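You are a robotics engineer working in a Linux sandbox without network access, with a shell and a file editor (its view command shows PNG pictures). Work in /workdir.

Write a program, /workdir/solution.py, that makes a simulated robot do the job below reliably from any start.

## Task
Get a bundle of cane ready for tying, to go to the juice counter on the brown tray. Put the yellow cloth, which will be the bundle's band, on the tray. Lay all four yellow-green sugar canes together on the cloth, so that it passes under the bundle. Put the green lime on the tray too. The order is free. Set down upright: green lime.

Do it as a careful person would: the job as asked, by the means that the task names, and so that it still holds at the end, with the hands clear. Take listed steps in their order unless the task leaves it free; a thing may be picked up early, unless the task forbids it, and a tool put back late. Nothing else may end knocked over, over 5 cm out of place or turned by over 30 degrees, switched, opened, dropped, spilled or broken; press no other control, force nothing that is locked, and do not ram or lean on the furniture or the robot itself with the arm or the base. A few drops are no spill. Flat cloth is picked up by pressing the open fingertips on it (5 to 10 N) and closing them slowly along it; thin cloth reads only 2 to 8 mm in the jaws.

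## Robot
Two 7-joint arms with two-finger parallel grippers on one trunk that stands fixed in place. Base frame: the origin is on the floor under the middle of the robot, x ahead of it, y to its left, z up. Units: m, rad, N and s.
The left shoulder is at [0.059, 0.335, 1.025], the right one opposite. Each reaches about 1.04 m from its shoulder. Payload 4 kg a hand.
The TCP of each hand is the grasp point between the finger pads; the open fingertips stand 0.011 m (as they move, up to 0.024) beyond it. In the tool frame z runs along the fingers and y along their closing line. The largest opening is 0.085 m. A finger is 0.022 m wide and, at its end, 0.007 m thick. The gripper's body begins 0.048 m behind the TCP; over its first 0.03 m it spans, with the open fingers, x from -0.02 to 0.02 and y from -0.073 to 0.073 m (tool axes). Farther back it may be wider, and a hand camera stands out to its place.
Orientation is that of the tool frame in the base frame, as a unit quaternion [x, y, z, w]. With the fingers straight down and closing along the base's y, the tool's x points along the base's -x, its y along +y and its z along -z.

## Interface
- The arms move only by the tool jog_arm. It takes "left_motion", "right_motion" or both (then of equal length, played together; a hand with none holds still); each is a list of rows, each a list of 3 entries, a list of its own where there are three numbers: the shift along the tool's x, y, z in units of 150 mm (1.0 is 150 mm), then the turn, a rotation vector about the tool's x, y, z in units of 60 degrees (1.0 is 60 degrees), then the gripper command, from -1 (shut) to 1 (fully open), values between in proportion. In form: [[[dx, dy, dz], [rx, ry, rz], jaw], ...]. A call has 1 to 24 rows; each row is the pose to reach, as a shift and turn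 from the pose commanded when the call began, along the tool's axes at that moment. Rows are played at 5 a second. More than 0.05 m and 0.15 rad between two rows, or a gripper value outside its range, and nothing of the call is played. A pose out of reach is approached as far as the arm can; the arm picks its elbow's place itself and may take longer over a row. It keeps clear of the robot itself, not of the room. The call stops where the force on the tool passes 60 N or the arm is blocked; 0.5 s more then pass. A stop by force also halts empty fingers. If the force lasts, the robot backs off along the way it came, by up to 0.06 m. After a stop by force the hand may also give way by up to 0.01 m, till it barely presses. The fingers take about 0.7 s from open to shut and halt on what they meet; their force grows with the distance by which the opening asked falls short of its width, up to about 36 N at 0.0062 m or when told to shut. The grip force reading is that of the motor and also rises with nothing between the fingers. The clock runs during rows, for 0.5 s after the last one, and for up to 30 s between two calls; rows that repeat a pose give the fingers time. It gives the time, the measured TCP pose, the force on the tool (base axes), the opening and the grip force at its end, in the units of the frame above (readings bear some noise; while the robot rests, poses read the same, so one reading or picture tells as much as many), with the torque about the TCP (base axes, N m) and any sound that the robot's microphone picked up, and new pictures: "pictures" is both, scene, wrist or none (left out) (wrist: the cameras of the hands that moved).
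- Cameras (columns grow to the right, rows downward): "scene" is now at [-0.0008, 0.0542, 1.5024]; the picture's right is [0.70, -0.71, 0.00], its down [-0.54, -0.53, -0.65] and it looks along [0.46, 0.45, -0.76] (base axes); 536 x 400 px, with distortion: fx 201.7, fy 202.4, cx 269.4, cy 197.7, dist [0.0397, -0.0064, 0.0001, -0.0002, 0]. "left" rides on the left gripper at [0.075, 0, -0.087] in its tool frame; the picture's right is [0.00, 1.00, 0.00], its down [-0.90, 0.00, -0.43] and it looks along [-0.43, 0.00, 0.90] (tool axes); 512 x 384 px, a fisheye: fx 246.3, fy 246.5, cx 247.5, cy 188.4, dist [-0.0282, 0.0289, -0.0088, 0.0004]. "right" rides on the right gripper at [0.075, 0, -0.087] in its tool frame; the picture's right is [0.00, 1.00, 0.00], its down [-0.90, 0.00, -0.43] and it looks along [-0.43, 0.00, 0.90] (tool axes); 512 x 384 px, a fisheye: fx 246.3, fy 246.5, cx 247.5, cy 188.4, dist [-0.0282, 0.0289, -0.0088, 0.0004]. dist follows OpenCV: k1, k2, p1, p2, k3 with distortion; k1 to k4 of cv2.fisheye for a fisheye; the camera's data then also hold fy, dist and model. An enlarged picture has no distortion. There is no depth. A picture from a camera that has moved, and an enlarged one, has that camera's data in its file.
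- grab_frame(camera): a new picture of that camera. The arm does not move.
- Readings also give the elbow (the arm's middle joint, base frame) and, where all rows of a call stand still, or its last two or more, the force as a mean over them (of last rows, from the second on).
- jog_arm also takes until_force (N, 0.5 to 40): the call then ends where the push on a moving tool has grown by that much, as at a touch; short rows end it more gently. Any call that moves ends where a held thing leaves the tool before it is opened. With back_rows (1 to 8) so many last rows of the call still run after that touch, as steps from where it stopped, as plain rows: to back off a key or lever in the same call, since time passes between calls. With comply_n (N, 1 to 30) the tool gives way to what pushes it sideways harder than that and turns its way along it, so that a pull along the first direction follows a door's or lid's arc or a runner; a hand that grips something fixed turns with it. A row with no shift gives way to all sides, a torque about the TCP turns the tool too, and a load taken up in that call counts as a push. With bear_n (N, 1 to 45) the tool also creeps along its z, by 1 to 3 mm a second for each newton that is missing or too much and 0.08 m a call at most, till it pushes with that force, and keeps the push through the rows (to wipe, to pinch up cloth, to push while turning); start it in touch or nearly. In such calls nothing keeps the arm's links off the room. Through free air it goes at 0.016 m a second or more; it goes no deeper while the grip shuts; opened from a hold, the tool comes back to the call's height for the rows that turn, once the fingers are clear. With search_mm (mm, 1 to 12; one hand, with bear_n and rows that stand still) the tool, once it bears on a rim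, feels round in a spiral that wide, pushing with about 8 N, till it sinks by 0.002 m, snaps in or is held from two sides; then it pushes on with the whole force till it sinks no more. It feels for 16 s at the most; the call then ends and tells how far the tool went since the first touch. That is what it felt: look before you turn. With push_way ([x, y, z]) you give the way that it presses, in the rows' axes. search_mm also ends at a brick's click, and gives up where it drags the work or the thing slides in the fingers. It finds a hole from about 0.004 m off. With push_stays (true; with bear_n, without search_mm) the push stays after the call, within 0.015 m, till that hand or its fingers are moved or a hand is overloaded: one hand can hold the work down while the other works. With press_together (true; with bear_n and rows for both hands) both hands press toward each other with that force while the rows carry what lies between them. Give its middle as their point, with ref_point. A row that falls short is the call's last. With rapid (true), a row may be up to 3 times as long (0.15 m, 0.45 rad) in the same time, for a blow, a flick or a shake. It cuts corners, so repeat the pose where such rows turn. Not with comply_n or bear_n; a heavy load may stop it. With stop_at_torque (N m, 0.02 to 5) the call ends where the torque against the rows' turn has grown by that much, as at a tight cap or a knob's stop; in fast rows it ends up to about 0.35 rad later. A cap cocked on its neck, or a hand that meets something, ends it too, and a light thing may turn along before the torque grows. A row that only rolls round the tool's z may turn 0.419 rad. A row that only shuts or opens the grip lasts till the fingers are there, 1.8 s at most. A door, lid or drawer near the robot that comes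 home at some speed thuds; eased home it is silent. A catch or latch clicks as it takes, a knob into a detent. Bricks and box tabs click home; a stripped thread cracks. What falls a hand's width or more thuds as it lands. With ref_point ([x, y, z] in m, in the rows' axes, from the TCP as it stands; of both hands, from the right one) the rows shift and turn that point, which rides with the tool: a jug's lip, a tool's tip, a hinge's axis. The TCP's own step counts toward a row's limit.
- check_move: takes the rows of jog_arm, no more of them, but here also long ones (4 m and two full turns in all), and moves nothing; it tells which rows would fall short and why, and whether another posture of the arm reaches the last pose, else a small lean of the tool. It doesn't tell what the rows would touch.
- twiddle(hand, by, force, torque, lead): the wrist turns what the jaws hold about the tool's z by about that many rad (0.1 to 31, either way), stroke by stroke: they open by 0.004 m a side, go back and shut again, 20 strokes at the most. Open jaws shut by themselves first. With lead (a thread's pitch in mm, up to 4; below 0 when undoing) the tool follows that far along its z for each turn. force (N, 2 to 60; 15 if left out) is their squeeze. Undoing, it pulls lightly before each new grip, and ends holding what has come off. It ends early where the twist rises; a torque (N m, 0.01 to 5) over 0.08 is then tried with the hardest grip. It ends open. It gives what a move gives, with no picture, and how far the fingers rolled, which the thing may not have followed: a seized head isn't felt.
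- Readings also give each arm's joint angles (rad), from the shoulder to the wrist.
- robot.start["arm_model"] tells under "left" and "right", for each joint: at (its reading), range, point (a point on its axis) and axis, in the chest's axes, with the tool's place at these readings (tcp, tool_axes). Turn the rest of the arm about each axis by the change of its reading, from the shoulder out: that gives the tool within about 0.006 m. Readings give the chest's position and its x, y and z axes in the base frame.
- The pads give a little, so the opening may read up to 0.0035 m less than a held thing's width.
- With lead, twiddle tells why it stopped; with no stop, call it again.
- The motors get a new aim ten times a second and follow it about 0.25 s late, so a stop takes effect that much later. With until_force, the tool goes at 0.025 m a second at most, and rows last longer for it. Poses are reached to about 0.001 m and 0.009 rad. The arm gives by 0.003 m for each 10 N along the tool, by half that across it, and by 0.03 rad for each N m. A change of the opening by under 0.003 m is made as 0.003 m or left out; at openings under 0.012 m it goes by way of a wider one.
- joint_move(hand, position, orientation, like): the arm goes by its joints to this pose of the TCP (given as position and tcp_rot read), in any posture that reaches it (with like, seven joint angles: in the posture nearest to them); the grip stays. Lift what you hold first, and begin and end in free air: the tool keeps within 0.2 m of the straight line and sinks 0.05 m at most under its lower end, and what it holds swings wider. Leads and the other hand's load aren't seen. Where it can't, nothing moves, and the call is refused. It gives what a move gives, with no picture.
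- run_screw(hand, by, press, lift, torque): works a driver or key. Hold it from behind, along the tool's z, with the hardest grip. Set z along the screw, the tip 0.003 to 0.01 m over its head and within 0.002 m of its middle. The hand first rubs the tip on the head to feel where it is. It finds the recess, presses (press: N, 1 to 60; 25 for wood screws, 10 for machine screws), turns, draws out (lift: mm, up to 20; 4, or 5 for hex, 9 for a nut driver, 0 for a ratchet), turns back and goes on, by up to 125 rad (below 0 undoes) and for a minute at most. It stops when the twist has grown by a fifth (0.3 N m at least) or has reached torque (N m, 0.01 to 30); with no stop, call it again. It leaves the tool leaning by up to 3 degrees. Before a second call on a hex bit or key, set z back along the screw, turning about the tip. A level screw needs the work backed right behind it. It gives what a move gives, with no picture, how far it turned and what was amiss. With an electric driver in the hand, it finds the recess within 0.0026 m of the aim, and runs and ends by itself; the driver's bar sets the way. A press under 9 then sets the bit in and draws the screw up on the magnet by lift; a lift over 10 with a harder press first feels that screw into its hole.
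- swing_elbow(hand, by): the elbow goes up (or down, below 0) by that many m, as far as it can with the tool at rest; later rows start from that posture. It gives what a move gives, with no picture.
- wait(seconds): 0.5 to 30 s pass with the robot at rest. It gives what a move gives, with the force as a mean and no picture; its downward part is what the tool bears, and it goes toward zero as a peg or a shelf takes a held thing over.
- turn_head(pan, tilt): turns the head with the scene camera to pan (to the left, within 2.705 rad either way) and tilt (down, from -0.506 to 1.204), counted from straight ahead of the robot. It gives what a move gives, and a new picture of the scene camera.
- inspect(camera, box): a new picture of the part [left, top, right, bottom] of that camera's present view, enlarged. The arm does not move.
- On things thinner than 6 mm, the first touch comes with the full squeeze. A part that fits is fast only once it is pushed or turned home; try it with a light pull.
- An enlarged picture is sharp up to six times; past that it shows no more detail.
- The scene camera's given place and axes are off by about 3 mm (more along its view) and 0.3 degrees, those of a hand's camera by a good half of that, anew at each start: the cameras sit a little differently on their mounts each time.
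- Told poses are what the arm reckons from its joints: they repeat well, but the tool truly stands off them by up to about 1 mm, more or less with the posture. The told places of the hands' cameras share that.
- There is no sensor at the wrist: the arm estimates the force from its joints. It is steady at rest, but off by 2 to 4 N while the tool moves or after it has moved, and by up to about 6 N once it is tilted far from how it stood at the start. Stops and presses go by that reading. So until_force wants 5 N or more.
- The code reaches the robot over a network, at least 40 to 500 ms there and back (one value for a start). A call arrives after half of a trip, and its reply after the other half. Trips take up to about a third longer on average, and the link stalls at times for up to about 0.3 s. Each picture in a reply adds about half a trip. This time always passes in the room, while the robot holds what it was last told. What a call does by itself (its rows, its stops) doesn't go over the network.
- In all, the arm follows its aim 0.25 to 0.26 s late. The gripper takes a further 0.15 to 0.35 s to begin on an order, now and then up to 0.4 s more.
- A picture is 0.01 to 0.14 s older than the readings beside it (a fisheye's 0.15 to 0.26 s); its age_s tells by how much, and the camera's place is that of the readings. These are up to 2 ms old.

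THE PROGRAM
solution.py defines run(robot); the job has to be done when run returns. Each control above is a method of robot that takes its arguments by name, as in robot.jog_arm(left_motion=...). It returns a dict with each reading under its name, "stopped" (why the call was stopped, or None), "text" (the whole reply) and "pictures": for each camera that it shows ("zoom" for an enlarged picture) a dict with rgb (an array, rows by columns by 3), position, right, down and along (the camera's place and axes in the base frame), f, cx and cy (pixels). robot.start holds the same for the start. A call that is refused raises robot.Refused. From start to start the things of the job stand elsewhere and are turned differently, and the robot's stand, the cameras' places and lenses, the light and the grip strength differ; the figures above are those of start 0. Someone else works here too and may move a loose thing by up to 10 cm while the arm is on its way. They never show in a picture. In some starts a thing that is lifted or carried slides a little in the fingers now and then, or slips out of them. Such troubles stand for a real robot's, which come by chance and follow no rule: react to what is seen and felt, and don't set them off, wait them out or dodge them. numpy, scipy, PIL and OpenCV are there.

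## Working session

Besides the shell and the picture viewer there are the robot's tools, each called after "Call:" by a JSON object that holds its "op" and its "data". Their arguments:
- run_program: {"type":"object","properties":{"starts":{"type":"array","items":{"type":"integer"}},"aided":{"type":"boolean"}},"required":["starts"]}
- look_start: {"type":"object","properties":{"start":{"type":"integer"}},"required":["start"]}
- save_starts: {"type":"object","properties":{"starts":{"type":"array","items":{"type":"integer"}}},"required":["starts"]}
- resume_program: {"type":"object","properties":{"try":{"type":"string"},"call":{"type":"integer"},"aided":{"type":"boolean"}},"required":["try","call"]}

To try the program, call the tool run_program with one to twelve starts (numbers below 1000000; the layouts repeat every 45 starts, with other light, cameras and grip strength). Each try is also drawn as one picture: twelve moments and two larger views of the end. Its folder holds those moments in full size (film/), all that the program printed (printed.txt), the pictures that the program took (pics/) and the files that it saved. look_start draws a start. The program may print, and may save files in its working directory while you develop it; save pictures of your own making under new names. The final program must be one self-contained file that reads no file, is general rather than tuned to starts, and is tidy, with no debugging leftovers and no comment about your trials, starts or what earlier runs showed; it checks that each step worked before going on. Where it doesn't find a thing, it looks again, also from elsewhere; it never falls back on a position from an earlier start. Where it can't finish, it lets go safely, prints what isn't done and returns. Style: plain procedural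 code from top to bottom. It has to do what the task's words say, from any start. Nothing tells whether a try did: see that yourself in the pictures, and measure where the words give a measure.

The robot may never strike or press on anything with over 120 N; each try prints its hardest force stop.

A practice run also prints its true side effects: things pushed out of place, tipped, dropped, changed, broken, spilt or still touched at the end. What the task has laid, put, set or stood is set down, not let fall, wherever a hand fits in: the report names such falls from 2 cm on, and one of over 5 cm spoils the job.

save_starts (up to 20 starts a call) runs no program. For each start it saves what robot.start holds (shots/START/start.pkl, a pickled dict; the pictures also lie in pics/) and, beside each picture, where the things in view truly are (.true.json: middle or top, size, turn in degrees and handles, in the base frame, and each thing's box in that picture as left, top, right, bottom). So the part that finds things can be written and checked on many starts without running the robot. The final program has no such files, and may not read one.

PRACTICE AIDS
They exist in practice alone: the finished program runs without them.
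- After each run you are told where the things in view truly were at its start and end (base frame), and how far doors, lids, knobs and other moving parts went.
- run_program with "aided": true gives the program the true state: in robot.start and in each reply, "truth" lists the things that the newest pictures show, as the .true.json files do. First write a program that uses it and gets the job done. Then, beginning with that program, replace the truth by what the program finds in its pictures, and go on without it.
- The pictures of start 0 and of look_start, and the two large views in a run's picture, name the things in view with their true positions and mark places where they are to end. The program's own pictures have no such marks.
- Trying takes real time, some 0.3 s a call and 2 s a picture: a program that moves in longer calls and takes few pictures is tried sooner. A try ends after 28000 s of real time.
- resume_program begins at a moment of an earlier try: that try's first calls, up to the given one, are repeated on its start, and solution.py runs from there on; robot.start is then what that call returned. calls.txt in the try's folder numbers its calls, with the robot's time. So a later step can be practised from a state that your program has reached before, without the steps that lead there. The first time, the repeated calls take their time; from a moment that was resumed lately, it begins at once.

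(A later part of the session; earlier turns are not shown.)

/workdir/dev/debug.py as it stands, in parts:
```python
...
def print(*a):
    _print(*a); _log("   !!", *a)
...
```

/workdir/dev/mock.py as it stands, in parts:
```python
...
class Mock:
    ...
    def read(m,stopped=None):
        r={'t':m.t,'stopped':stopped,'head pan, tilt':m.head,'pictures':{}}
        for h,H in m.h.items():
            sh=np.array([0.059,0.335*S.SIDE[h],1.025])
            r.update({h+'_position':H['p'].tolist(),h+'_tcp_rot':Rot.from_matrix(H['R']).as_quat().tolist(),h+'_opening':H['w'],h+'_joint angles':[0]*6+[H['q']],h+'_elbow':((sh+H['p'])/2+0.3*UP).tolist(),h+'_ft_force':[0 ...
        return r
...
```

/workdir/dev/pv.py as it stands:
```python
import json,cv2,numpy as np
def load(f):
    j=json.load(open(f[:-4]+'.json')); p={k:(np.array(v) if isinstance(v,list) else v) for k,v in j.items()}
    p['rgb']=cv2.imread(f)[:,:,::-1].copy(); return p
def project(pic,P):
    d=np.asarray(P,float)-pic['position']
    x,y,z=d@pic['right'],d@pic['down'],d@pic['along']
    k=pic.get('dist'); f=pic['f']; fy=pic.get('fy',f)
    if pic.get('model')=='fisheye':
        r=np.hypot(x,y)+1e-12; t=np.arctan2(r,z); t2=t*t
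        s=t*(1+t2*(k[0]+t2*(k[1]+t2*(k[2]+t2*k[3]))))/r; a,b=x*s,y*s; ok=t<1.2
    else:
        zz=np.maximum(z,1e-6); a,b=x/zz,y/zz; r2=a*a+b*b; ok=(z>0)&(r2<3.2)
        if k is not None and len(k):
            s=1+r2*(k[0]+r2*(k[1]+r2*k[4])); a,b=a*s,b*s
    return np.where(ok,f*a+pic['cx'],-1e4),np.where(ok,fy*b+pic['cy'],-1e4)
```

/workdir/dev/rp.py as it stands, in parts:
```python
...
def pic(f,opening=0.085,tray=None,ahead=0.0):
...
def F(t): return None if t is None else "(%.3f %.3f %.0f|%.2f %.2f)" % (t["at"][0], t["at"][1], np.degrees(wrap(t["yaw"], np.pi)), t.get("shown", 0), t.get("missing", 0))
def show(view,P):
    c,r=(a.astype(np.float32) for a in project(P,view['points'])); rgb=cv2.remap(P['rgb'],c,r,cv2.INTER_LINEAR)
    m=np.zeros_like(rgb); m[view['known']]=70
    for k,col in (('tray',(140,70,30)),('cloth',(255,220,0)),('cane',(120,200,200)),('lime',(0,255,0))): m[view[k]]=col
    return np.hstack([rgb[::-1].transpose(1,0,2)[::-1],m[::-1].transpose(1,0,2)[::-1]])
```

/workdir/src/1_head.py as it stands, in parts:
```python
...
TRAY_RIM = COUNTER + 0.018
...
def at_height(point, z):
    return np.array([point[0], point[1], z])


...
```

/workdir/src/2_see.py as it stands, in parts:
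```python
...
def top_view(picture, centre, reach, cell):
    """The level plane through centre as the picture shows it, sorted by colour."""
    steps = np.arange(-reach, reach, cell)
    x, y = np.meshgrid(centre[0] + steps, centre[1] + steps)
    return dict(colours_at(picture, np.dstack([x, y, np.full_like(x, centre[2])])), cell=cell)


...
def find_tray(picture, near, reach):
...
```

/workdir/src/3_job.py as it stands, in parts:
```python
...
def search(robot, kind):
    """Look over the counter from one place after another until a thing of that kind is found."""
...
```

```bash
cd /workdir; grep -E '@|look_at_tray T|!!|grasp|carry<|roll|push' runs/020_start61/log.txt | sed 's/ q=\[[^]]*\]//g; s/ B (.*$//' | cut -c1-330 | sed -n '1,400p' | awk 'NR>8' | grep -v -E 'set_jaws<carry' | head -130
```

```text
   # look_at_tray T (0.648 0.352 89|0.55 0.01) C (0.678 0.282 85|0.97 0.03) area 0.98 L (0.941 -0.088 0|1.00 0.00) K (0.751 -0.346 0|0.99 0.01) (0.752 -0.287 0|0.99 0.01) (0.752 -0.157 0|1.00 0.00) (0.753 -0.222 0|1.00 0.00) band [0.648 0.284 0.11 ]
   @ C[0.648, 0.29, 0.905] yNone tNone 1.0
   # look_at_tray T (0.648 0.352 90|0.55 0.01) C (0.649 0.291 89|0.97 0.03) area 0.97 L (0.941 -0.088 0|1.00 0.00) K (0.751 -0.346 0|0.99 0.01) (0.752 -0.287 0|0.99 0.01) (0.752 -0.157 0|1.00 0.00) (0.753 -0.222 0|1.00 0.00) band [0.648 0.29  0.11 ]
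30 89.2 feel_to<grasp r p=[0.934, -0.092, 0.927] w=0.0679 F=[0.2, 1.1, -2.4] 
31 90.9 set_jaws<grasp<bring r p=[0.934, -0.092, 0.928] w=0.0493 F=[0.1, 1.2, -1.7] 
32 94.8 carry<bring r p=[0.744, 0.037, 0.974] w=0.0493 F=[2.1, 0.3, -3.0] 
   @ L[0.746, 0.038, 0.926] y-152.0 t0 
   # look_at_tray T (0.649 0.352 90|0.55 0.01) C (0.649 0.291 89|0.96 0.03) area 0.97 L (0.745 0.037 29|0.99 0.01) K (0.751 -0.346 0|0.99 0.01) (0.752 -0.287 0|0.99 0.01) (0.752 -0.157 0|1.00 0.00) (0.753 -0.222 0|1.00 0.00) band [0.648 0.29  0.11 ]
41 118.2 feel_to<grasp l p=[0.746, 0.041, 0.927] w=0.0685 F=[-0.4, -0.6, 1.0] 
42 119.7 set_jaws<grasp<bring l p=[0.746, 0.041, 0.928] w=0.0487 F=[-0.8, -0.5, 2.4] 
43 124.4 carry<bring l p=[0.689, 0.476, 0.974] w=0.0487 F=[-0.1, 0.3, 1.2] 
   @ L[0.691, 0.476, 0.972] y-115.0 t2 
   @ L[0.69, 0.476, 0.93] y-115.0 t0 
   # look_at_tray T (0.648 0.352 89|0.53 0.01) C (0.649 0.291 89|0.97 0.03) area 0.97 L (0.689 0.478 -0|0.86 0.14) K (0.751 -0.346 0|0.99 0.01) (0.752 -0.287 0|0.99 0.01) (0.752 -0.157 0|1.00 0.00) (0.753 -0.222 0|1.00 0.00) band [0.648 0.29  0.11 ]
50 143.4 feel_to<grasp r p=[0.749, -0.159, 0.929] w=0.0524 F=[-0.5, 1.3, -1.8] 
51 144.9 set_jaws<grasp<bring r p=[0.749, -0.159, 0.929] w=0.0273 F=[-0.9, 1.8, -1.3] 
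52 147.8 carry<bring r p=[0.712, -0.006, 0.976] w=0.0273 F=[-0.1, 0.9, -3.5] 
   @ K[0.713, -0.007, 0.914] y-91.0 t90 
   # look_at_tray T (0.648 0.352 90|0.53 0.01) C (0.649 0.291 89|0.97 0.03) area 0.97 L (0.689 0.479 -1|0.86 0.14) K (0.712 -0.007 -0|0.86 0.02) (0.753 -0.226 -1|0.54 0.01) (0.751 -0.346 0|0.99 0.01) band [0.647 0.29  0.11 ]
59 167.9 feel_to<grasp l p=[0.706, -0.004, 0.929] w=0.0521 F=[0.2, -0.5, 1.8] 
60 169.4 set_jaws<grasp<bring l p=[0.706, -0.004, 0.929] w=0.0273 F=[-2.0, 0.1, 6.1] 
61 173.7 carry<bring l p=[0.641, 0.353, 0.975] w=0.0273 F=[0.7, -1.0, -1.1] 
   @ K[0.648, 0.353, 0.956] y-91.0 t90 
   @ K[0.649, 0.352, 0.919] y-90.0 t90 
   # look_at_tray T (0.648 0.352 90|0.51 0.01) C (0.649 0.291 89|0.85 0.02) area 0.85 L (0.689 0.478 1|0.88 0.12) K (0.648 0.355 -0|0.88 0.12) (0.753 -0.226 -1|0.54 0.01) (0.751 -0.346 0|0.99 0.01) band [0.647 0.29  0.11 ]
68 192.0 feel_to<grasp r p=[0.748, -0.225, 0.928] w=0.0524 F=[1.9, 0.9, -2.9] 
69 193.5 set_jaws<grasp<bring r p=[0.748, -0.225, 0.928] w=0.0273 F=[1.9, -0.3, -3.0] 
70 196.8 carry<bring r p=[0.705, -0.008, 0.975] w=0.0273 F=[1.7, -0.2, -4.2] 
   @ K[0.707, -0.008, 0.914] y-90.0 t90 
   # look_at_tray T (0.649 0.352 89|0.51 0.01) C (0.649 0.291 89|0.85 0.02) area 0.85 L (0.690 0.478 0|0.88 0.12) K (0.648 0.354 -0|0.89 0.11) (0.704 -0.007 -1|0.87 0.02) (0.752 -0.353 -0|0.67 0.01) (0.753 -0.291 -1|0.55 0.01) band [0.648 0.29  0.11 ]
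77 216.8 feel_to<grasp l p=[0.7, -0.006, 0.93] w=0.0524 F=[0.2, -0.4, 1.9] row 14 (left hand): TOUCH 
78 218.3 set_jaws<grasp<bring l p=[0.7, -0.006, 0.93] w=0.0273 F=[-0.1, -0.8, 1.5] 
79 222.2 carry<bring l p=[0.643, 0.313, 0.978] w=0.0273 F=[1.6, -0.9, -1.0] 
   @ K[0.65, 0.313, 0.962] y-92.0 t91 
   @ K[0.648, 0.356, 0.919] y-92.0 t90  K[0.65, 0.312, 0.919] y-91.0 t90 
   # look_at_tray T (0.648 0.352 89|0.49 0.01) C (0.649 0.292 89|0.71 0.02) area 0.72 L (0.689 0.478 0|0.87 0.13) K (0.649 0.315 -1|0.93 0.07) (0.647 0.358 -2|0.92 0.08) (0.752 -0.353 -0|0.67 0.01) (0.753 -0.291 -1|0.55 0.01) band [0.648 0.291 0.111]
86 239.9 feel_to<grasp r p=[0.748, -0.29, 0.928] w=0.0524 F=[1.4, 0.9, -1.0] 
87 241.4 set_jaws<grasp<bring r p=[0.749, -0.29, 0.928] w=0.0273 F=[0.5, 1.4, 0.1] 
88 245.1 carry<bring r p=[0.695, 0.001, 0.974] w=0.0273 F=[0.9, 0.0, -4.4] 
   @ K[0.697, 0.0, 0.914] y-90.0 t90 
   # look_at_tray T (0.648 0.352 90|0.49 0.01) C (0.649 0.292 89|0.71 0.02) area 0.72 L (0.689 0.478 1|0.89 0.12) K (0.647 0.358 -2|0.91 0.09) (0.649 0.314 -1|0.92 0.08) (0.696 0.001 -0|0.86 0.02) (0.753 -0.351 -0|0.52 0.02) band [0.648 0.291 0.111]
95 264.8 feel_to<grasp l p=[0.692, 0.003, 0.928] w=0.0524 F=[0.8, 0.8, 1.1] 
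96 266.2 set_jaws<grasp<bring l p=[0.692, 0.003, 0.928] w=0.0273 F=[1.2, 0.8, 1.7] 
97 269.9 carry<bring l p=[0.644, 0.274, 0.974] w=0.0273 F=[0.6, -0.4, -2.1] 
   @ K[0.65, 0.274, 0.957] y-91.0 t91 
98 272.5 carry<bring l p=[0.765, 0.277, 0.974] w=0.0273 F=[-0.1, -0.9, -1.8] 
   @ K[0.771, 0.276, 0.956] y-89.0 t90 
   @ K[0.77, 0.276, 0.93] y-85.0 t85 
   # look_at_tray T (0.650 0.352 89|0.48 0.01) C (0.649 0.292 89|0.62 0.02) area 0.63 L (0.690 0.478 -1|0.88 0.12) K (0.770 0.278 2|0.96 0.02) (0.649 0.315 -1|0.96 0.04) (0.648 0.357 -2|0.91 0.09) (0.753 -0.351 -0|0.52 0.02) band [0.649 0.291 0.111]
107 292.8 feel_to<grasp r p=[0.749, -0.349, 0.928] w=0.0524 F=[2.1, -0.6, -1.9] 
108 294.3 set_jaws<grasp<bring r p=[0.749, -0.349, 0.928] w=0.0273 F=[3.1, -0.9, -0.4] 
109 298.4 carry<bring r p=[0.691, -0.004, 0.974] w=0.0273 F=[0.2, -0.1, -3.3] 
   @ K[0.694, -0.005, 0.914] y-90.0 t90 
   # look_at_tray T (0.650 0.352 90|0.48 0.01) C (0.648 0.292 89|0.63 0.02) area 0.63 L (0.689 0.478 1|0.90 0.10) K (0.770 0.278 2|0.96 0.02) (0.649 0.315 -1|0.94 0.06) (0.647 0.358 -2|0.92 0.08) (0.692 -0.004 -0|0.86 0.03) band [0.65  0.291 0.111]
116 318.4 feel_to<grasp l p=[0.689, -0.003, 0.928] w=0.0524 F=[-0.4, -0.4, 2.6] 
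117 319.9 set_jaws<grasp<bring l p=[0.689, -0.003, 0.928] w=0.0273 F=[-0.5, 0.3, 3.7] 
118 323.1 carry<bring l p=[0.646, 0.233, 0.974] w=0.0273 F=[1.0, 1.3, -0.8] 
   @ K[0.651, 0.232, 0.96] y-91.0 t90 
   @ K[0.651, 0.231, 0.919] y-90.0 t90 
   # look_at_tray T (0.649 0.352 90|0.46 0.01) C (0.649 0.292 89|0.50 0.02) area 0.5 L (0.689 0.478 -1|0.89 0.11) K (0.770 0.280 -1|0.95 0.02) (0.649 0.315 -1|0.95 0.05) (0.648 0.358 -2|0.91 0.09) (0.650 0.233 -0|0.89 0.11) band [0.649 0.292 0.11 ]
126 342.6 slide<roll_apart l p=[0.77, 0.256, 0.97] w=0.0000 F=[-0.4, 0.9, 5.4] 
   @ K[0.771, 0.269, 0.93] y-87.0 t85 
   # look_at_tray T (0.649 0.352 89|0.46 0.01) C (0.648 0.292 88|0.49 0.02) area 0.49 L (0.689 0.478 -0|0.90 0.10) K (0.770 0.269 1|0.94 0.02) (0.650 0.233 0|0.91 0.09) (0.649 0.315 -1|0.94 0.06) (0.647 0.358 -2|0.91 0.09) band [0.648 0.292 0.11 ]
128 348.3 press_on<push_together l p=[0.644, 0.201, 0.966] w=0.0000 F=[-0.5, -0.2, 1.2] 
130 354.0 push_together<place_canes l p=[0.644, 0.248, 0.936] w=0.0000 F=[-1.0, -0.9, 1.3] 
131 355.3 push_together<place_canes l p=[0.645, 0.238, 0.936] w=0.0000 F=[-1.8, -1.6, 1.6] 
132 358.0 press_on<push_together l p=[0.645, 0.39, 0.966] w=0.0000 F=[2.0, 0.9, 1.2] 
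134 363.5 push_together<place_canes l p=[0.645, 0.347, 0.936] w=0.0000 F=[0.5, 2.4, 0.9] 
135 364.8 push_together<place_canes l p=[0.645, 0.357, 0.936] w=0.0000 F=[-0.2, 0.2, 0.0] 
   @ C[0.651, 0.277, 0.906] yNone tNone 0.91 K[0.65, 0.321, 0.919] y-87.0 t90  K[0.656, 0.293, 0.919] y-87.0 t90  K[0.657, 0.234, 0.919] y-90.0 t90 
   # look_at_tray T (0.649 0.352 90|0.51 0.01) C (0.648 0.267 4|0.39 0.12) area 0.4 L (0.689 0.478 -0|0.89 0.11) K (0.769 0.269 2|0.96 0.02) (0.657 0.236 -0|0.86 0.14) (0.650 0.322 3|0.88 0.12) (0.655 0.294 3|0.88 0.12) band [0.648 0.279 0.099]
137 370.5 press_on<push_together l p=[0.644, 0.204, 0.965] w=0.0000 F=[1.6, 1.1, 2.4] 
139 375.5 push_together<place_canes l p=[0.644, 0.231, 0.936] w=0.0000 F=[-0.7, -3.5, 0.7] 
140 376.8 push_together<place_canes l p=[0.644, 0.222, 0.935] w=0.0000 F=[-1.4, 0.6, 2.0] 
141 379.3 press_on<push_together l p=[0.645, 0.354, 0.966] w=0.0000 F=[-0.7, 0.5, 2.2] 
   !! something is under the fingertips; looking again
   @ C[0.654, 0.297, 0.906] yNone tNone 0.92 K[0.657, 0.343, 0.919] y-92.0 t90  K[0.66, 0.314, 0.919] y-92.0 t90  K[0.771, 0.273, 0.93] y-94.0 t85  K[0.658, 0.256, 0.919] y-96.0 t90 
   # look_at_tray T (0.649 0.352 90|0.50 0.01) C (0.648 0.292 89|0.41 0.10) area 0.41 L (0.689 0.478 -0|0.88 0.12) K (0.768 0.273 -6|0.96 0.02) (0.660 0.316 -2|0.89 0.11) (0.656 0.345 -2|0.89 0.11) (0.657 0.256 -7|0.81 0.19) band [0.649 0.298 0.102]
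145 387.8 press_on<push_together l p=[0.645, 0.224, 0.966] w=0.0000 F=[0.8, 0.6, 1.7] 
147 393.1 push_together<place_canes l p=[0.645, 0.262, 0.936] w=0.0000 F=[0.1, -1.9, 0.0] 
148 394.4 push_together<place_canes l p=[0.644, 0.253, 0.935] w=0.0000 F=[0.6, 1.1, 1.8] 
149 396.9 press_on<push_together l p=[0.646, 0.377, 0.966] w=0.0000 F=[0.0, -0.9, 0.7] 
   !! something is under the fingertips; looking again
   @ C[0.659, 0.326, 0.905] yNone tNone 0.94 K[0.665, 0.375, 0.919] y-101.0 t90  K[0.665, 0.346, 0.919] y-101.0 t90  K[0.773, 0.282, 0.93] y-105.0 t85  K[0.661, 0.286, 0.919] y-107.0 t90 
   # look_at_tray T (0.649 0.352 90|0.51 0.01) C (0.653 0.324 85|0.42 0.09) area 0.43 L (0.689 0.478 2|0.86 0.14) K (0.771 0.286 -16|0.96 0.02) (0.665 0.349 -11|0.93 0.07) (0.661 0.288 -17|0.87 0.13) (0.665 0.379 -11|0.74 0.20) band [0.649 0.328 0.104]
   !! something is under the fingertips; looking again
   @ K[0.665, 0.379, 0.919] y-102.0 t90 
   # look_at_tray T (0.649 0.352 89|0.49 0.01) C (0.655 0.326 83|0.41 0.08) area 0.42 L (0.689 0.478 0|0.89 0.11) K (0.771 0.285 -17|0.97 0.01) (0.664 0.349 -12|0.94 0.06) (0.665 0.380 -12|0.91 0.09) (0.661 0.287 -17|0.85 0.15) band [0.649 0.329 0.105]
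   !! something is under the fingertips; looking again
   # look_at_tray T (0.650 0.352 89|0.48 0.01) C (0.655 0.326 83|0.42 0.08) area 0.42 L (0.689 0.478 -0|0.88 0.12) K (0.773 0.283 -17|0.99 0.01) (0.665 0.350 -12|0.95 0.05) (0.665 0.381 -12|0.92 0.08) (0.660 0.287 -18|0.84 0.16) band [0.65  0.329 0.105]
   !! there is no room on the cloth; looking again
   # look_at_tray T (0.650 0.352 89|0.51 0.01) C (0.655 0.326 84|0.41 0.08) area 0.41 L (0.689 0.479 1|0.85 0.15) K (0.772 0.286 -16|0.96 0.02) (0.665 0.350 -11|0.95 0.05) (0.665 0.382 -12|0.83 0.09) (0.661 0.288 -17|0.88 0.12) band [0.65  0.329 0.105]
   !! there is no room on the cloth; looking again
   # look_at_tray T (0.650 0.352 90|0.49 0.01) C (0.656 0.327 83|0.41 0.08) area 0.42 L (0.689 0.479 -1|0.87 0.13) K (0.773 0.285 -17|0.98 0.01) (0.665 0.350 -12|0.95 0.05) (0.665 0.381 -12|0.92 0.08) (0.661 0.287 -18|0.86 0.14) band [0.65  0.329 0.105]
   !! there is no room on the cloth; looking again
   # look_at_tray T (0.648 0.352 90|0.48 0.01) C (0.657 0.326 83|0.41 0.08) area 0.42 L (0.689 0.478 0|0.89 0.11) K (0.772 0.283 -17|0.99 0.01) (0.665 0.349 -12|0.95 0.05) (0.665 0.381 -12|0.92 0.08) (0.661 0.286 -18|0.83 0.17) band [0.648 0.329 0.105]
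   !! there is no room on the cloth; looking again
   # look_at_tray T (0.650 0.352 90|0.51 0.01) C (0.657 0.327 83|0.41 0.09) area 0.41 L (0.690 0.479 -1|0.86 0.14) K (0.771 0.287 -17|0.96 0.02) (0.665 0.351 -11|0.95 0.05) (0.665 0.382 -12|0.80 0.11) (0.661 0.288 -17|0.88 0.12) band [0.65  0.329 0.105]
   !! there is no room on the cloth; looking again
   # look_at_tray T (0.650 0.352 90|0.49 0.01) C (0.656 0.326 83|0.41 0.09) area 0.41 L (0.690 0.478 -0|0.87 0.13) K (0.772 0.284 -17|0.99 0.01) (0.665 0.350 -12|0.96 0.04) (0.665 0.381 -12|0.93 0.07) (0.661 0.287 -18|0.86 0.14) band [0.65  0.329 0.105]
   !! there is no room on the cloth; looking again
   # look_at_tray T (0.650 0.352 89|0.48 0.01) C (0.656 0.326 83|0.42 0.08) area 0.42 L (0.689 0.478 -0|0.88 0.12) K (0.774 0.283 -17|0.99 0.01) (0.665 0.350 -12|0.94 0.06) (0.665 0.381 -12|0.92 0.08) (0.661 0.287 -18|0.84 0.16) band [0.65  0.329 0.105]
   !! there is no room on the cloth; looking again
   # look_at_tray T (0.650 0.352 90|0.51 0.01) C (0.656 0.327 84|0.41 0.08) area 0.41 L (0.690 0.479 -2|0.86 0.14) K (0.772 0.286 -16|0.96 0.02) (0.665 0.350 -11|0.95 0.05) (0.665 0.382 -12|0.81 0.10) (0.661 0.288 -17|0.88 0.12) band [0.65  0.329 0.105]
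   !! there is no room on the cloth; looking again
   # look_at_tray T (0.649 0.352 90|0.49 0.01) C (0.655 0.327 84|0.41 0.08) area 0.42 L (0.689 0.478 -0|0.86 0.14) K (0.772 0.285 -17|0.98 0.01) (0.665 0.350 -12|0.95 0.05) (0.665 0.381 -12|0.92 0.08) (0.661 0.287 -18|0.86 0.14) band [0.649 0.329 0.105]
   !! there is no room on the cloth; looking again
   # look_at_tray T (0.649 0.352 90|0.48 0.01) C (0.656 0.326 83|0.41 0.08) area 0.42 L (0.689 0.478 0|0.88 0.12) K (0.773 0.283 -17|0.99 0.01) (0.665 0.350 -12|0.95 0.05) (0.664 0.381 -12|0.92 0.08) (0.660 0.287 -18|0.83 0.17) band [0.649 0.329 0.105]
   !! there is no room on the cloth; looking again
   # look_at_tray T (0.650 0.352 90|0.51 0.01) C (0.656 0.327 83|0.41 0.08) area 0.41 L (0.689 0.478 2|0.87 0.13) K (0.772 0.286 -16|0.96 0.02) (0.665 0.350 -11|0.95 0.05) (0.664 0.382 -11|0.82 0.10) (0.661 0.288 -17|0.88 0.12) band [0.649 0.329 0.105]
   !! there is no room on the cloth; looking again
   # look_at_tray T (0.649 0.352 90|0.49 0.01) C (0.656 0.326 83|0.41 0.08) area 0.42 L (0.690 0.478 0|0.85 0.15) K (0.772 0.284 -17|0.98 0.01) (0.665 0.350 -12|0.95 0.05) (0.665 0.381 -12|0.92 0.08) (0.661 0.287 -18|0.86 0.14) band [0.649 0.329 0.105]
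   !! there is no room on the cloth; looking again
   !! not done: the canes together on the cloth
```

```bash
cd /workdir; grep -h 'moved_with_tray (' runs/0{13,16,17,20}_*/log.txt -H | cut -c1-120; for s in 58 67; do echo == $s; grep -E '@|!!|roll|push_together<place|moved_with_tray \(|plan_carry' runs/020_start$s/log.txt | sed 's/ q=\[[^]]*\]//g; s/ B (.*$//' | cut -c1-200 | uniq | tail -62 | grep -v plan_carry; done
```

```text
runs/020_start58/log.txt:   # moved_with_tray (0.769 0.268 4|0.00 0.00)
runs/020_start58/log.txt:   # moved_with_tray (0.768 0.269 6|0.00 0.00)
runs/020_start58/log.txt:   # moved_with_tray (0.646 0.270 -3|0.00 0.00)
runs/020_start58/log.txt:   # moved_with_tray (0.777 0.282 5|0.00 0.00)
runs/020_start58/log.txt:   # moved_with_tray (0.773 0.287 4|0.00 0.00)
runs/020_start61/log.txt:   # moved_with_tray (0.769 0.277 2|0.00 0.00)
runs/020_start67/log.txt:   # moved_with_tray (0.775 0.261 6|0.00 0.00)
runs/020_start67/log.txt:   # moved_with_tray (0.776 0.266 5|0.00 0.00)
runs/020_start67/log.txt:   # moved_with_tray (0.772 0.271 4|0.00 0.00)
== 58
   @ K[0.647, 0.388, 0.96] y-90.0 t91 
   @ K[0.648, 0.388, 0.919] y-90.0 t90 
   @ K[0.718, -0.003, 0.914] y-89.0 t90 
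   @ K[0.645, 0.349, 0.961] y-90.0 t91 
   @ K[0.648, 0.393, 0.919] y-91.0 t90  K[0.647, 0.348, 0.919] y-90.0 t90 
   @ K[0.71, -0.001, 0.914] y-90.0 t90 
   @ K[0.647, 0.306, 0.96] y-89.0 t91 
   @ K[0.648, 0.306, 0.919] y-89.0 t90 
   @ K[0.701, 0.015, 0.914] y-89.0 t90 
   @ K[0.649, 0.264, 0.959] y-89.0 t91 
   # moved_with_tray (0.769 0.268 4|0.00 0.00)
   @ K[0.762, 0.267, 0.96] y-86.0 t91 
   @ K[0.763, 0.268, 0.93] y-84.0 t85 
   @ C[0.649, 0.33, 0.905] yNone tNone 1.0 K[0.648, 0.312, 0.919] y-86.0 t90  K[0.637, 0.263, 0.975] y-88.0 t85 
   # moved_with_tray (0.768 0.269 6|0.00 0.00)
   @ K[0.752, 0.268, 0.975] y-82.0 t86 
   # moved_with_tray (0.646 0.270 -3|0.00 0.00)
   @ K[0.629, 0.27, 0.976] y-91.0 t85 
   @ K[0.647, 0.352, 0.919] y-90.0 t90  K[0.648, 0.322, 0.919] y-90.0 t90  K[0.63, 0.27, 0.926] y-94.0 t93 
   @ K[0.649, 0.279, 0.972] y-90.0 t93 
   # moved_with_tray (0.777 0.282 5|0.00 0.00)
   @ K[0.77, 0.281, 0.971] y-87.0 t93 
   @ C[0.649, 0.333, 0.905] yNone tNone 0.98 K[0.767, 0.281, 0.93] y-83.0 t85 
   @ K[0.637, 0.285, 0.972] y-88.0 t86 
   @ K[0.647, 0.356, 0.919] y-89.0 t90  K[0.647, 0.327, 0.919] y-89.0 t90  K[0.638, 0.283, 0.919] y-90.0 t90 
   @ C[0.649, 0.337, 0.905] yNone tNone 0.97 K[0.647, 0.359, 0.919] y-90.0 t90  K[0.647, 0.33, 0.919] y-90.0 t90  K[0.649, 0.284, 0.965] y-90.0 t90 
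   # moved_with_tray (0.773 0.287 4|0.00 0.00)
   @ K[0.768, 0.287, 0.965] y-87.0 t90 
   @ K[0.766, 0.286, 0.93] y-84.0 t85 
   @ K[0.648, 0.396, 0.919] y-90.0 t90  K[0.647, 0.362, 0.919] y-88.0 t90  K[0.646, 0.325, 0.919] y-84.0 t90  K[0.636, 0.289, 0.976] y-88.0 t86 
   @ C[0.649, 0.342, 0.905] yNone tNone 0.97 K[0.648, 0.399, 0.919] y-90.0 t90  K[0.647, 0.37, 0.919] y-90.0 t90  K[0.647, 0.34, 0.919] y-90.0 t90  K[0.637, 0.288, 0.919] y-91.0 t90 
172 436.5 push_together<place_canes l p=[0.652, 0.279, 0.936] w=0.0000 F=[-0.2, -2.2, -0.4] 
173 437.8 push_together<place_canes l p=[0.652, 0.269, 0.936] w=0.0000 F=[-0.1, -0.7, -0.4] 
176 445.4 push_together<place_canes l p=[0.65, 0.407, 0.936] w=0.0000 F=[-0.9, 2.0, -0.3] 
177 446.7 push_together<place_canes l p=[0.65, 0.416, 0.936] w=0.0000 F=[0.1, -1.7, -0.4] 
   @ C[0.649, 0.333, 0.905] yNone tNone 0.91 K[0.648, 0.381, 0.919] y-89.0 t90  K[0.636, 0.293, 0.919] y-89.0 t90 
   !! done
== 67
   @ K[0.716, 0.0, 0.914] y-87.0 t90 
   !! the right arm keeps its posture: it found no way there; nothing moved
   @ L[0.779, -0.105, 0.926] y143.0 t0 
   @ L[0.683, 0.492, 0.972] y-171.0 t1 
   !! the right arm keeps its posture: it found no way there; nothing moved
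   @ L[0.683, 0.491, 0.93] y-171.0 t0 
   @ K[0.646, 0.367, 0.961] y-88.0 t91 
   @ K[0.645, 0.367, 0.919] y-87.0 t90 
   @ K[0.71, 0.0, 0.914] y-87.0 t90 
   @ K[0.647, 0.329, 0.96] y-87.0 t91 
   @ C[0.648, 0.308, 0.905] yNone tNone 1.0 K[0.644, 0.375, 0.919] y-88.0 t90  K[0.646, 0.33, 0.919] y-87.0 t90 
   @ K[0.702, 0.009, 0.914] y-87.0 t90 
   @ K[0.648, 0.292, 0.955] y-87.0 t89 
   @ K[0.645, 0.337, 0.919] y-89.0 t90  K[0.649, 0.292, 0.919] y-88.0 t90 
   @ K[0.697, 0.006, 0.914] y-87.0 t90 
   @ K[0.647, 0.253, 0.96] y-87.0 t91 
   # moved_with_tray (0.775 0.261 6|0.00 0.00)
   @ K[0.77, 0.261, 0.961] y-84.0 t90 
   @ K[0.768, 0.26, 0.93] y-81.0 t85 
   @ C[0.648, 0.311, 0.905] yNone tNone 1.0 K[0.648, 0.298, 0.919] y-85.0 t90  K[0.635, 0.255, 0.975] y-86.0 t86 
   @ K[0.636, 0.254, 0.919] y-88.0 t90 
   @ K[0.648, 0.303, 0.919] y-86.0 t90  K[0.65, 0.26, 0.966] y-87.0 t90 
   # moved_with_tray (0.776 0.266 5|0.00 0.00)
   @ K[0.771, 0.266, 0.965] y-85.0 t90 
   @ K[0.771, 0.265, 0.93] y-83.0 t85 
   @ K[0.635, 0.269, 0.97] y-86.0 t86 
   # moved_with_tray (0.772 0.271 4|0.00 0.00)
   @ K[0.755, 0.27, 0.977] y-84.0 t85 
   @ K[0.646, 0.306, 0.919] y-85.0 t90  K[0.756, 0.27, 0.929] y-84.0 t85 
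   @ K[0.645, 0.342, 0.919] y-86.0 t90  K[0.635, 0.268, 0.976] y-86.0 t86 
   @ C[0.647, 0.319, 0.905] yNone tNone 0.99 K[0.644, 0.379, 0.919] y-88.0 t90  K[0.644, 0.349, 0.919] y-88.0 t90  K[0.642, 0.32, 0.919] y-88.0 t90  K[0.636, 0.272, 0.919] y-88.0 t90 
176 441.7 push_together<place_canes l p=[0.649, 0.26, 0.937] w=0.0000 F=[0.1, -2.7, 1.4] 
177 442.9 push_together<place_canes l p=[0.649, 0.251, 0.937] w=0.0000 F=[-0.7, -0.3, 1.0] 
180 450.3 push_together<place_canes l p=[0.644, 0.388, 0.937] w=0.0000 F=[0.2, 2.9, 1.2] 
181 451.5 push_together<place_canes l p=[0.643, 0.398, 0.936] w=0.0000 F=[0.3, -1.9, 2.1] 
   @ C[0.648, 0.31, 0.905] yNone tNone 0.96 K[0.645, 0.362, 0.919] y-88.0 t90  K[0.645, 0.333, 0.919] y-88.0 t90  K[0.643, 0.304, 0.919] y-88.0 t90 
   !! done
```

```bash
cd /workdir; cat dev/rp.py; python3 - <<'E'
import json,glob,numpy as np
for s in (58,61,67):
    for f in sorted(glob.glob(f'/workdir/runs/020_start{s}/pics/*_left.json')):
        p=json.load(open(f))['position']
        if p[2]<1.1 and 0.2<p[1]<0.3 and p[0]<0.7: print(f[-36:],np.round(p,3))
E
```

```text
"""replay helper: load solution and a hand picture of a run with the needed state"""
import sys,json,pickle; sys.path.insert(0,'/workdir/dev')
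import pv
exec(open('/workdir/src/1_head.py').read()+open('/workdir/src/2_see.py').read()+open('/workdir/src/3_job.py').read())
def pic(f,opening=0.085,tray=None,ahead=0.0):
    p=pv.load(f); hand=f.split('_')[-1][:-4]
    if hand!='scene':
        Rc=np.column_stack([p['right'],p['down'],p['along']])
        T=np.column_stack([[0,1,0],[-0.9029,0,-0.43],[-0.43,0,0.9029]])
        R=Rc@T.T; u,_,vt=np.linalg.svd(R); R=u@vt
        pos=p['position']-R@CAMERA_AT
        rd={hand+'_position':pos,hand+'_tcp_rot':Rotation.from_matrix(R).as_quat(),hand+'_opening':opening}
    else: rd={}
    rd['pictures']={hand:p}
    state.update(reading=rd,cast={},tray=tray,ahead=ahead,fixtures=[])
    return latest_picture(hand)
def F(t): return None if t is None else "(%.3f %.3f %.0f|%.2f %.2f)" % (t["at"][0], t["at"][1], np.degrees(wrap(t["yaw"], np.pi)), t.get("shown", 0), t.get("missing", 0))
def show(view,P):
    c,r=(a.astype(np.float32) for a in project(P,view['points'])); rgb=cv2.remap(P['rgb'],c,r,cv2.INTER_LINEAR)
    m=np.zeros_like(rgb); m[view['known']]=70
    for k,col in (('tray',(140,70,30)),('cloth',(255,220,0)),('cane',(120,200,200)),('lime',(0,255,0))): m[view[k]]=col
    return np.hstack([rgb[::-1].transpose(1,0,2)[::-1],m[::-1].transpose(1,0,2)[::-1]])
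/runs/020_start58/pics/136_left.json [0.697 0.266 1.08 ]
/runs/020_start58/pics/151_left.json [0.695 0.264 1.084]
/runs/020_start58/pics/153_left.json [0.687 0.267 1.086]
/runs/020_start58/pics/164_left.json [0.698 0.281 1.085]
/runs/020_start58/pics/180_left.json [0.697 0.285 1.085]
/runs/020_start58/pics/191_left.json [0.696 0.285 1.085]
/runs/020_start58/pics/205_left.json [0.697 0.29  1.093]
/runs/020_start61/pics/127_left.json [0.692 0.273 1.08 ]
/runs/020_start61/pics/151_left.json [0.692 0.231 1.08 ]
/runs/020_start67/pics/135_left.json [0.691 0.295 1.079]
/runs/020_start67/pics/157_left.json [0.693 0.256 1.08 ]
/runs/020_start67/pics/171_left.json [0.694 0.257 1.09 ]
/runs/020_start67/pics/182_left.json [0.695 0.262 1.085]
/runs/020_start67/pics/197_left.json [0.695 0.272 1.085]
/runs/020_start67/pics/211_left.json [0.693 0.272 1.096]
```

```bash
cd /workdir; python3 - <<'E'
import sys; sys.path.insert(0,'/workdir/dev')
from rp import *
out=[]
for f,at in (('runs/020_start58/pics/136_left.png',(0.647,0.387)),('runs/020_start61/pics/127_left.png',(0.648,0.35)),('runs/020_start67/pics/157_left.png',(0.643,0.363))):
    P=pic(f,0.0273); t=find_tray(P,np.array([*at,0.9]),0.12); print(F(t),t and t['spill'])
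    v=top_view(P,at_height(at,TRAY_RIM-0.002),0.39,0.0025)
    im=show(v,P); out.append(np.hstack([cv2.resize(P['rgb'],(416,312)),cv2.resize(im,(624,312))]))
cv2.imwrite('/tmp/m.png',np.vstack(out)[...,::-1])
E
```

```text
(0.757 0.389 -86|0.22 0.04) 0.017932489451476793
(0.767 0.355 -88|0.27 0.05) 0.04471330878485008
(0.761 0.372 -84|0.23 0.04) 0.031151003167898626
```

View /tmp/m.png

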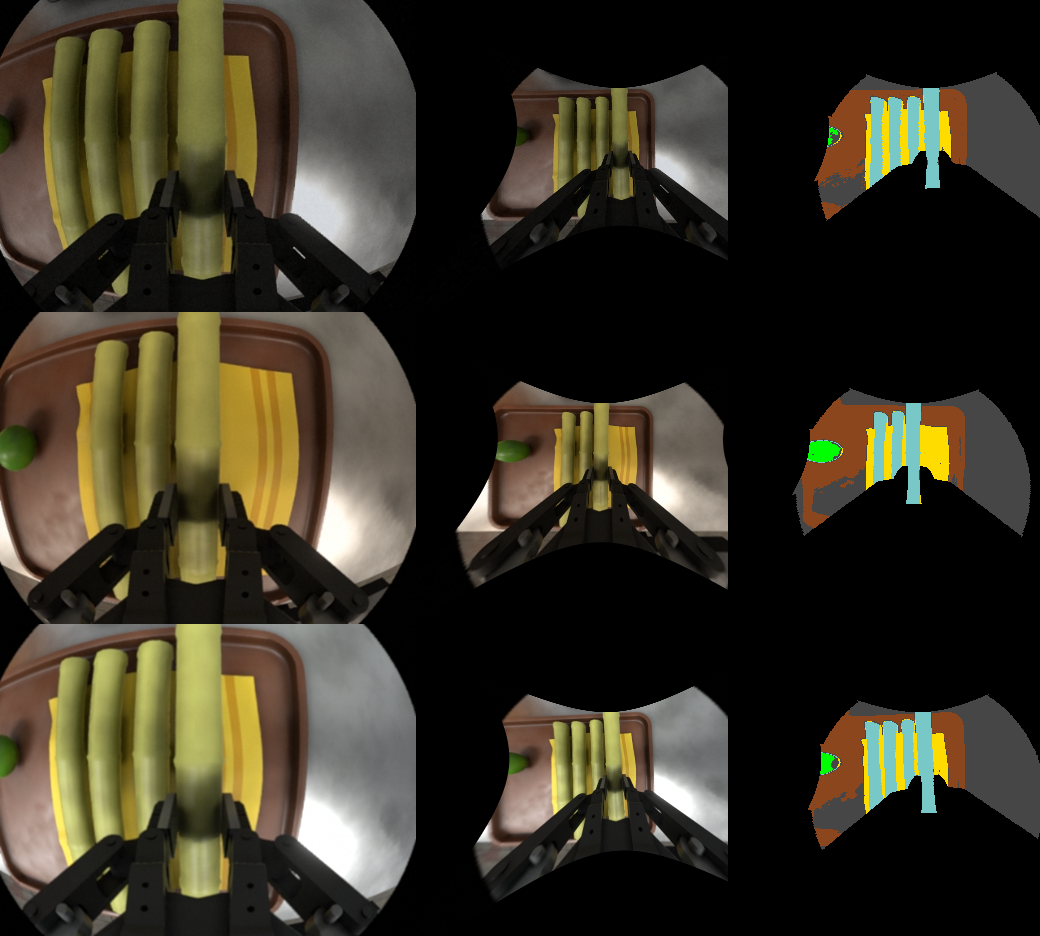

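```bash
cd /workdir; python3 - <<'E'
import glob,re,numpy as np
n=0
for f in sorted(glob.glob('runs/*/log.txt')):
    s=open(f).read()
    T=[np.array(eval(m)) for m in re.findall(r'T(\[[^]]*\]) y',s)]
    if not T: continue
    n+=1
    ev=[]
    d=max(np.linalg.norm(t[:2]-T[0][:2]) for t in T)
    if d>0.008: ev.append('tray %.3f'%d)
    # jumps seen by found_again
    last=None
    lines=s.splitlines()
    for i,l in enumerate(lines):
        if l.startswith('   @') and i>8:
            prev=lines[i-1]
            if re.search(r' (bring<|look<)',prev) :
                for k,c in re.findall(r'([KLCB])(\[[^]]*\])',l):
                    if k!='B': ev.append(k+c+'@'+prev.split()[0])
    print(f[5:-8],ev)
print(n)
E
```

```text
016_start45 []
016_start46 []
016_start50 []
016_start53 []
016_start55 []
016_start60 []
016_start71 ['L[1.044, -0.051, 0.926]@110']
016_start73 []
017_start51 []
017_start52 []
017_start54 []
017_start56 []
017_start57 []
017_start59 []
017_start60 []
017_start71 ['L[0.92, -0.017, 0.926]@105']
018_start71 []
019_start71 []
020_start58 []
020_start61 []
020_start62 []
020_start63 []
020_start64 []
020_start66 []
020_start67 []
020_start68 []
020_start69 []
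020_start70 []
020_start72 ['L[0.844, 0.008, 0.926]@28']
020_start74 []
30
```

```bash
cd /workdir; ls runs | tr '\n' ' '; echo; for d in runs/0{0,1}*; do [ -f $d/log.txt ] || continue; case $d in *016*|*017*|*018*|*019*) continue;; esac; echo $d $(grep -c '@' $d/log.txt) $(grep -E 'moved|not where|slipp' $d/printed.txt | sort | uniq -c | head -3); done | awk 'NF>2'; grep -h -o 'moved_with_tray' runs/*/log.txt | wc -l; python3 - <<'E'
# in-hand offsets of carried things: compare truth at the carry picture with the TCP
import glob,re,numpy as np
for f in sorted(glob.glob('runs/0[12]*/log.txt')):
    L=open(f).read().splitlines(); out=[]
    for i,l in enumerate(L[:-1]):
        m=re.search(r' carry<bring l p=(\[[^]]*\])',l)
        if m and 'feel' not in l and 'set_jaws' not in l and L[i+1].startswith('   @'):
            p=np.array(eval(m.group(1)))
            for k,c,t in re.findall(r'([KL])(\[[^]]*\]) y\S+ t(\S+)',L[i+1]):
                c=np.array(eval(c))
                if np.linalg.norm(c-p)<0.04 and c[2]>0.94: out.append('%s%+d/%s'%(k,(c[2]-p[2])*1000,t))
    if out: print(f[5:-8],*out)
E
```

```text
002_start1 004_start3 005_start3 006_start3 007_start4 007_start6 007_start9 008_start0 008_start15 008_start28 008_start3 008_start4 008_start8 009_start0 009_start2 009_start20 009_start4 010_start4 011_start3 011_start4 012_start3 012_start4 013_start0 013_start2 013_start20 013_start22 014_start110 014_start155 014_start20 014_start65 015_start47 015_start48 015_start49 015_start92 015_start93 015_start94 016_start45 016_start46 016_start50 016_start53 016_start55 016_start60 016_start71 016_start73 017_start51 017_start52 017_start54 017_start56 017_start57 017_start59 017_start60 017_start71 018_start71 019_start71 020_start58 020_start61 020_start62 020_start63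 020_start64 020_start66 020_start67 020_start68 020_start69 020_start70 020_start72 020_start74 
runs/009_start4 0 2 the cloth has been moved; looking again
runs/013_start2 36 1 the right arm keeps its posture: it found no way there; nothing moved
189
016_start45 L-3/0 K-15/90 K-14/90 K-14/90 K-14/90
016_start46 K-15/91 K-15/90 L-3/1 K-14/90 K-14/90
016_start50 L-2/6 K-14/90 K-14/91 K-18/90 K-18/90
016_start53 L-2/0 K-13/90 K-13/91 K-19/90 K-14/90
016_start55 K-15/90 L-1/0 K-14/90 K-15/91 K-14/90
016_start60 K-15/90 K-14/90 K-14/90 K-14/90 L-2/0
016_start71 K-15/90 K-15/91 K-15/90 K-14/90
016_start73 L-2/0 K-14/90 K-14/90 K-16/91 K-13/91
017_start51 L-2/0 K-15/90 K-14/90 K-14/90 K-14/90
017_start52 L-3/1 K-14/90 K-15/90 K-14/90 K-15/90
017_start54 L-2/0 K-18/90 K-15/90 K-14/91 K-18/90
017_start56 L-2/0 K-14/90 K-14/91 K-14/91 K-13/90
017_start57 L-2/0 K-14/90 K-14/90 K-15/90 K-14/91
017_start59 K-14/90 K-14/90 K-12/90 K-15/91 L-3/0
017_start60 K-15/90 K-15/90 K-13/91 K-14/90 L-2/0
017_start71 K-13/90 K-14/90 K-19/90 K-14/90 L-2/1
019_start71 L-1/1
020_start58 L-2/1 K-15/91 K-15/91 K-14/91 K-14/91 K-14/91 K-3/85 K-3/86 K-3/85 K-6/93 K-6/93 K-7/86 K-13/90 K-13/90 K-11/86
020_start61 L-2/2 K-19/90 K-16/91 K-17/91 K-18/90 K-14/90
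020_start62 L-2/0 K-14/90 K-15/91 K-14/90 K-15/90
020_start63 L-2/2 K-14/90 K-14/91 K-15/90 K-14/91
020_start64 L-2/3 K-12/91 K-15/91 K-14/90 K-14/91
020_start66 L-3/0 K-15/91 K-14/91 K-14/90 K-14/90
020_start67 L-2/1 K-14/91 K-14/91 K-18/89 K-14/91 K-14/90 K-9/86 K-12/90 K-13/90 K-9/86 K-9/85 K-14/86
020_start68 L-2/0 K-14/90 K-14/90 K-15/90 K-15/90
020_start69 L-1/1 K-19/90 K-14/90 K-13/91 K-13/90
020_start70 L-2/1 K-13/90 K-14/90 K-14/90 K-15/91
020_start72 L-2/0 K-14/90 K-17/89 K-20/90 K-15/90
020_start74 L-1/0 K-13/90 K-15/90 K-14/90 K-14/90
```

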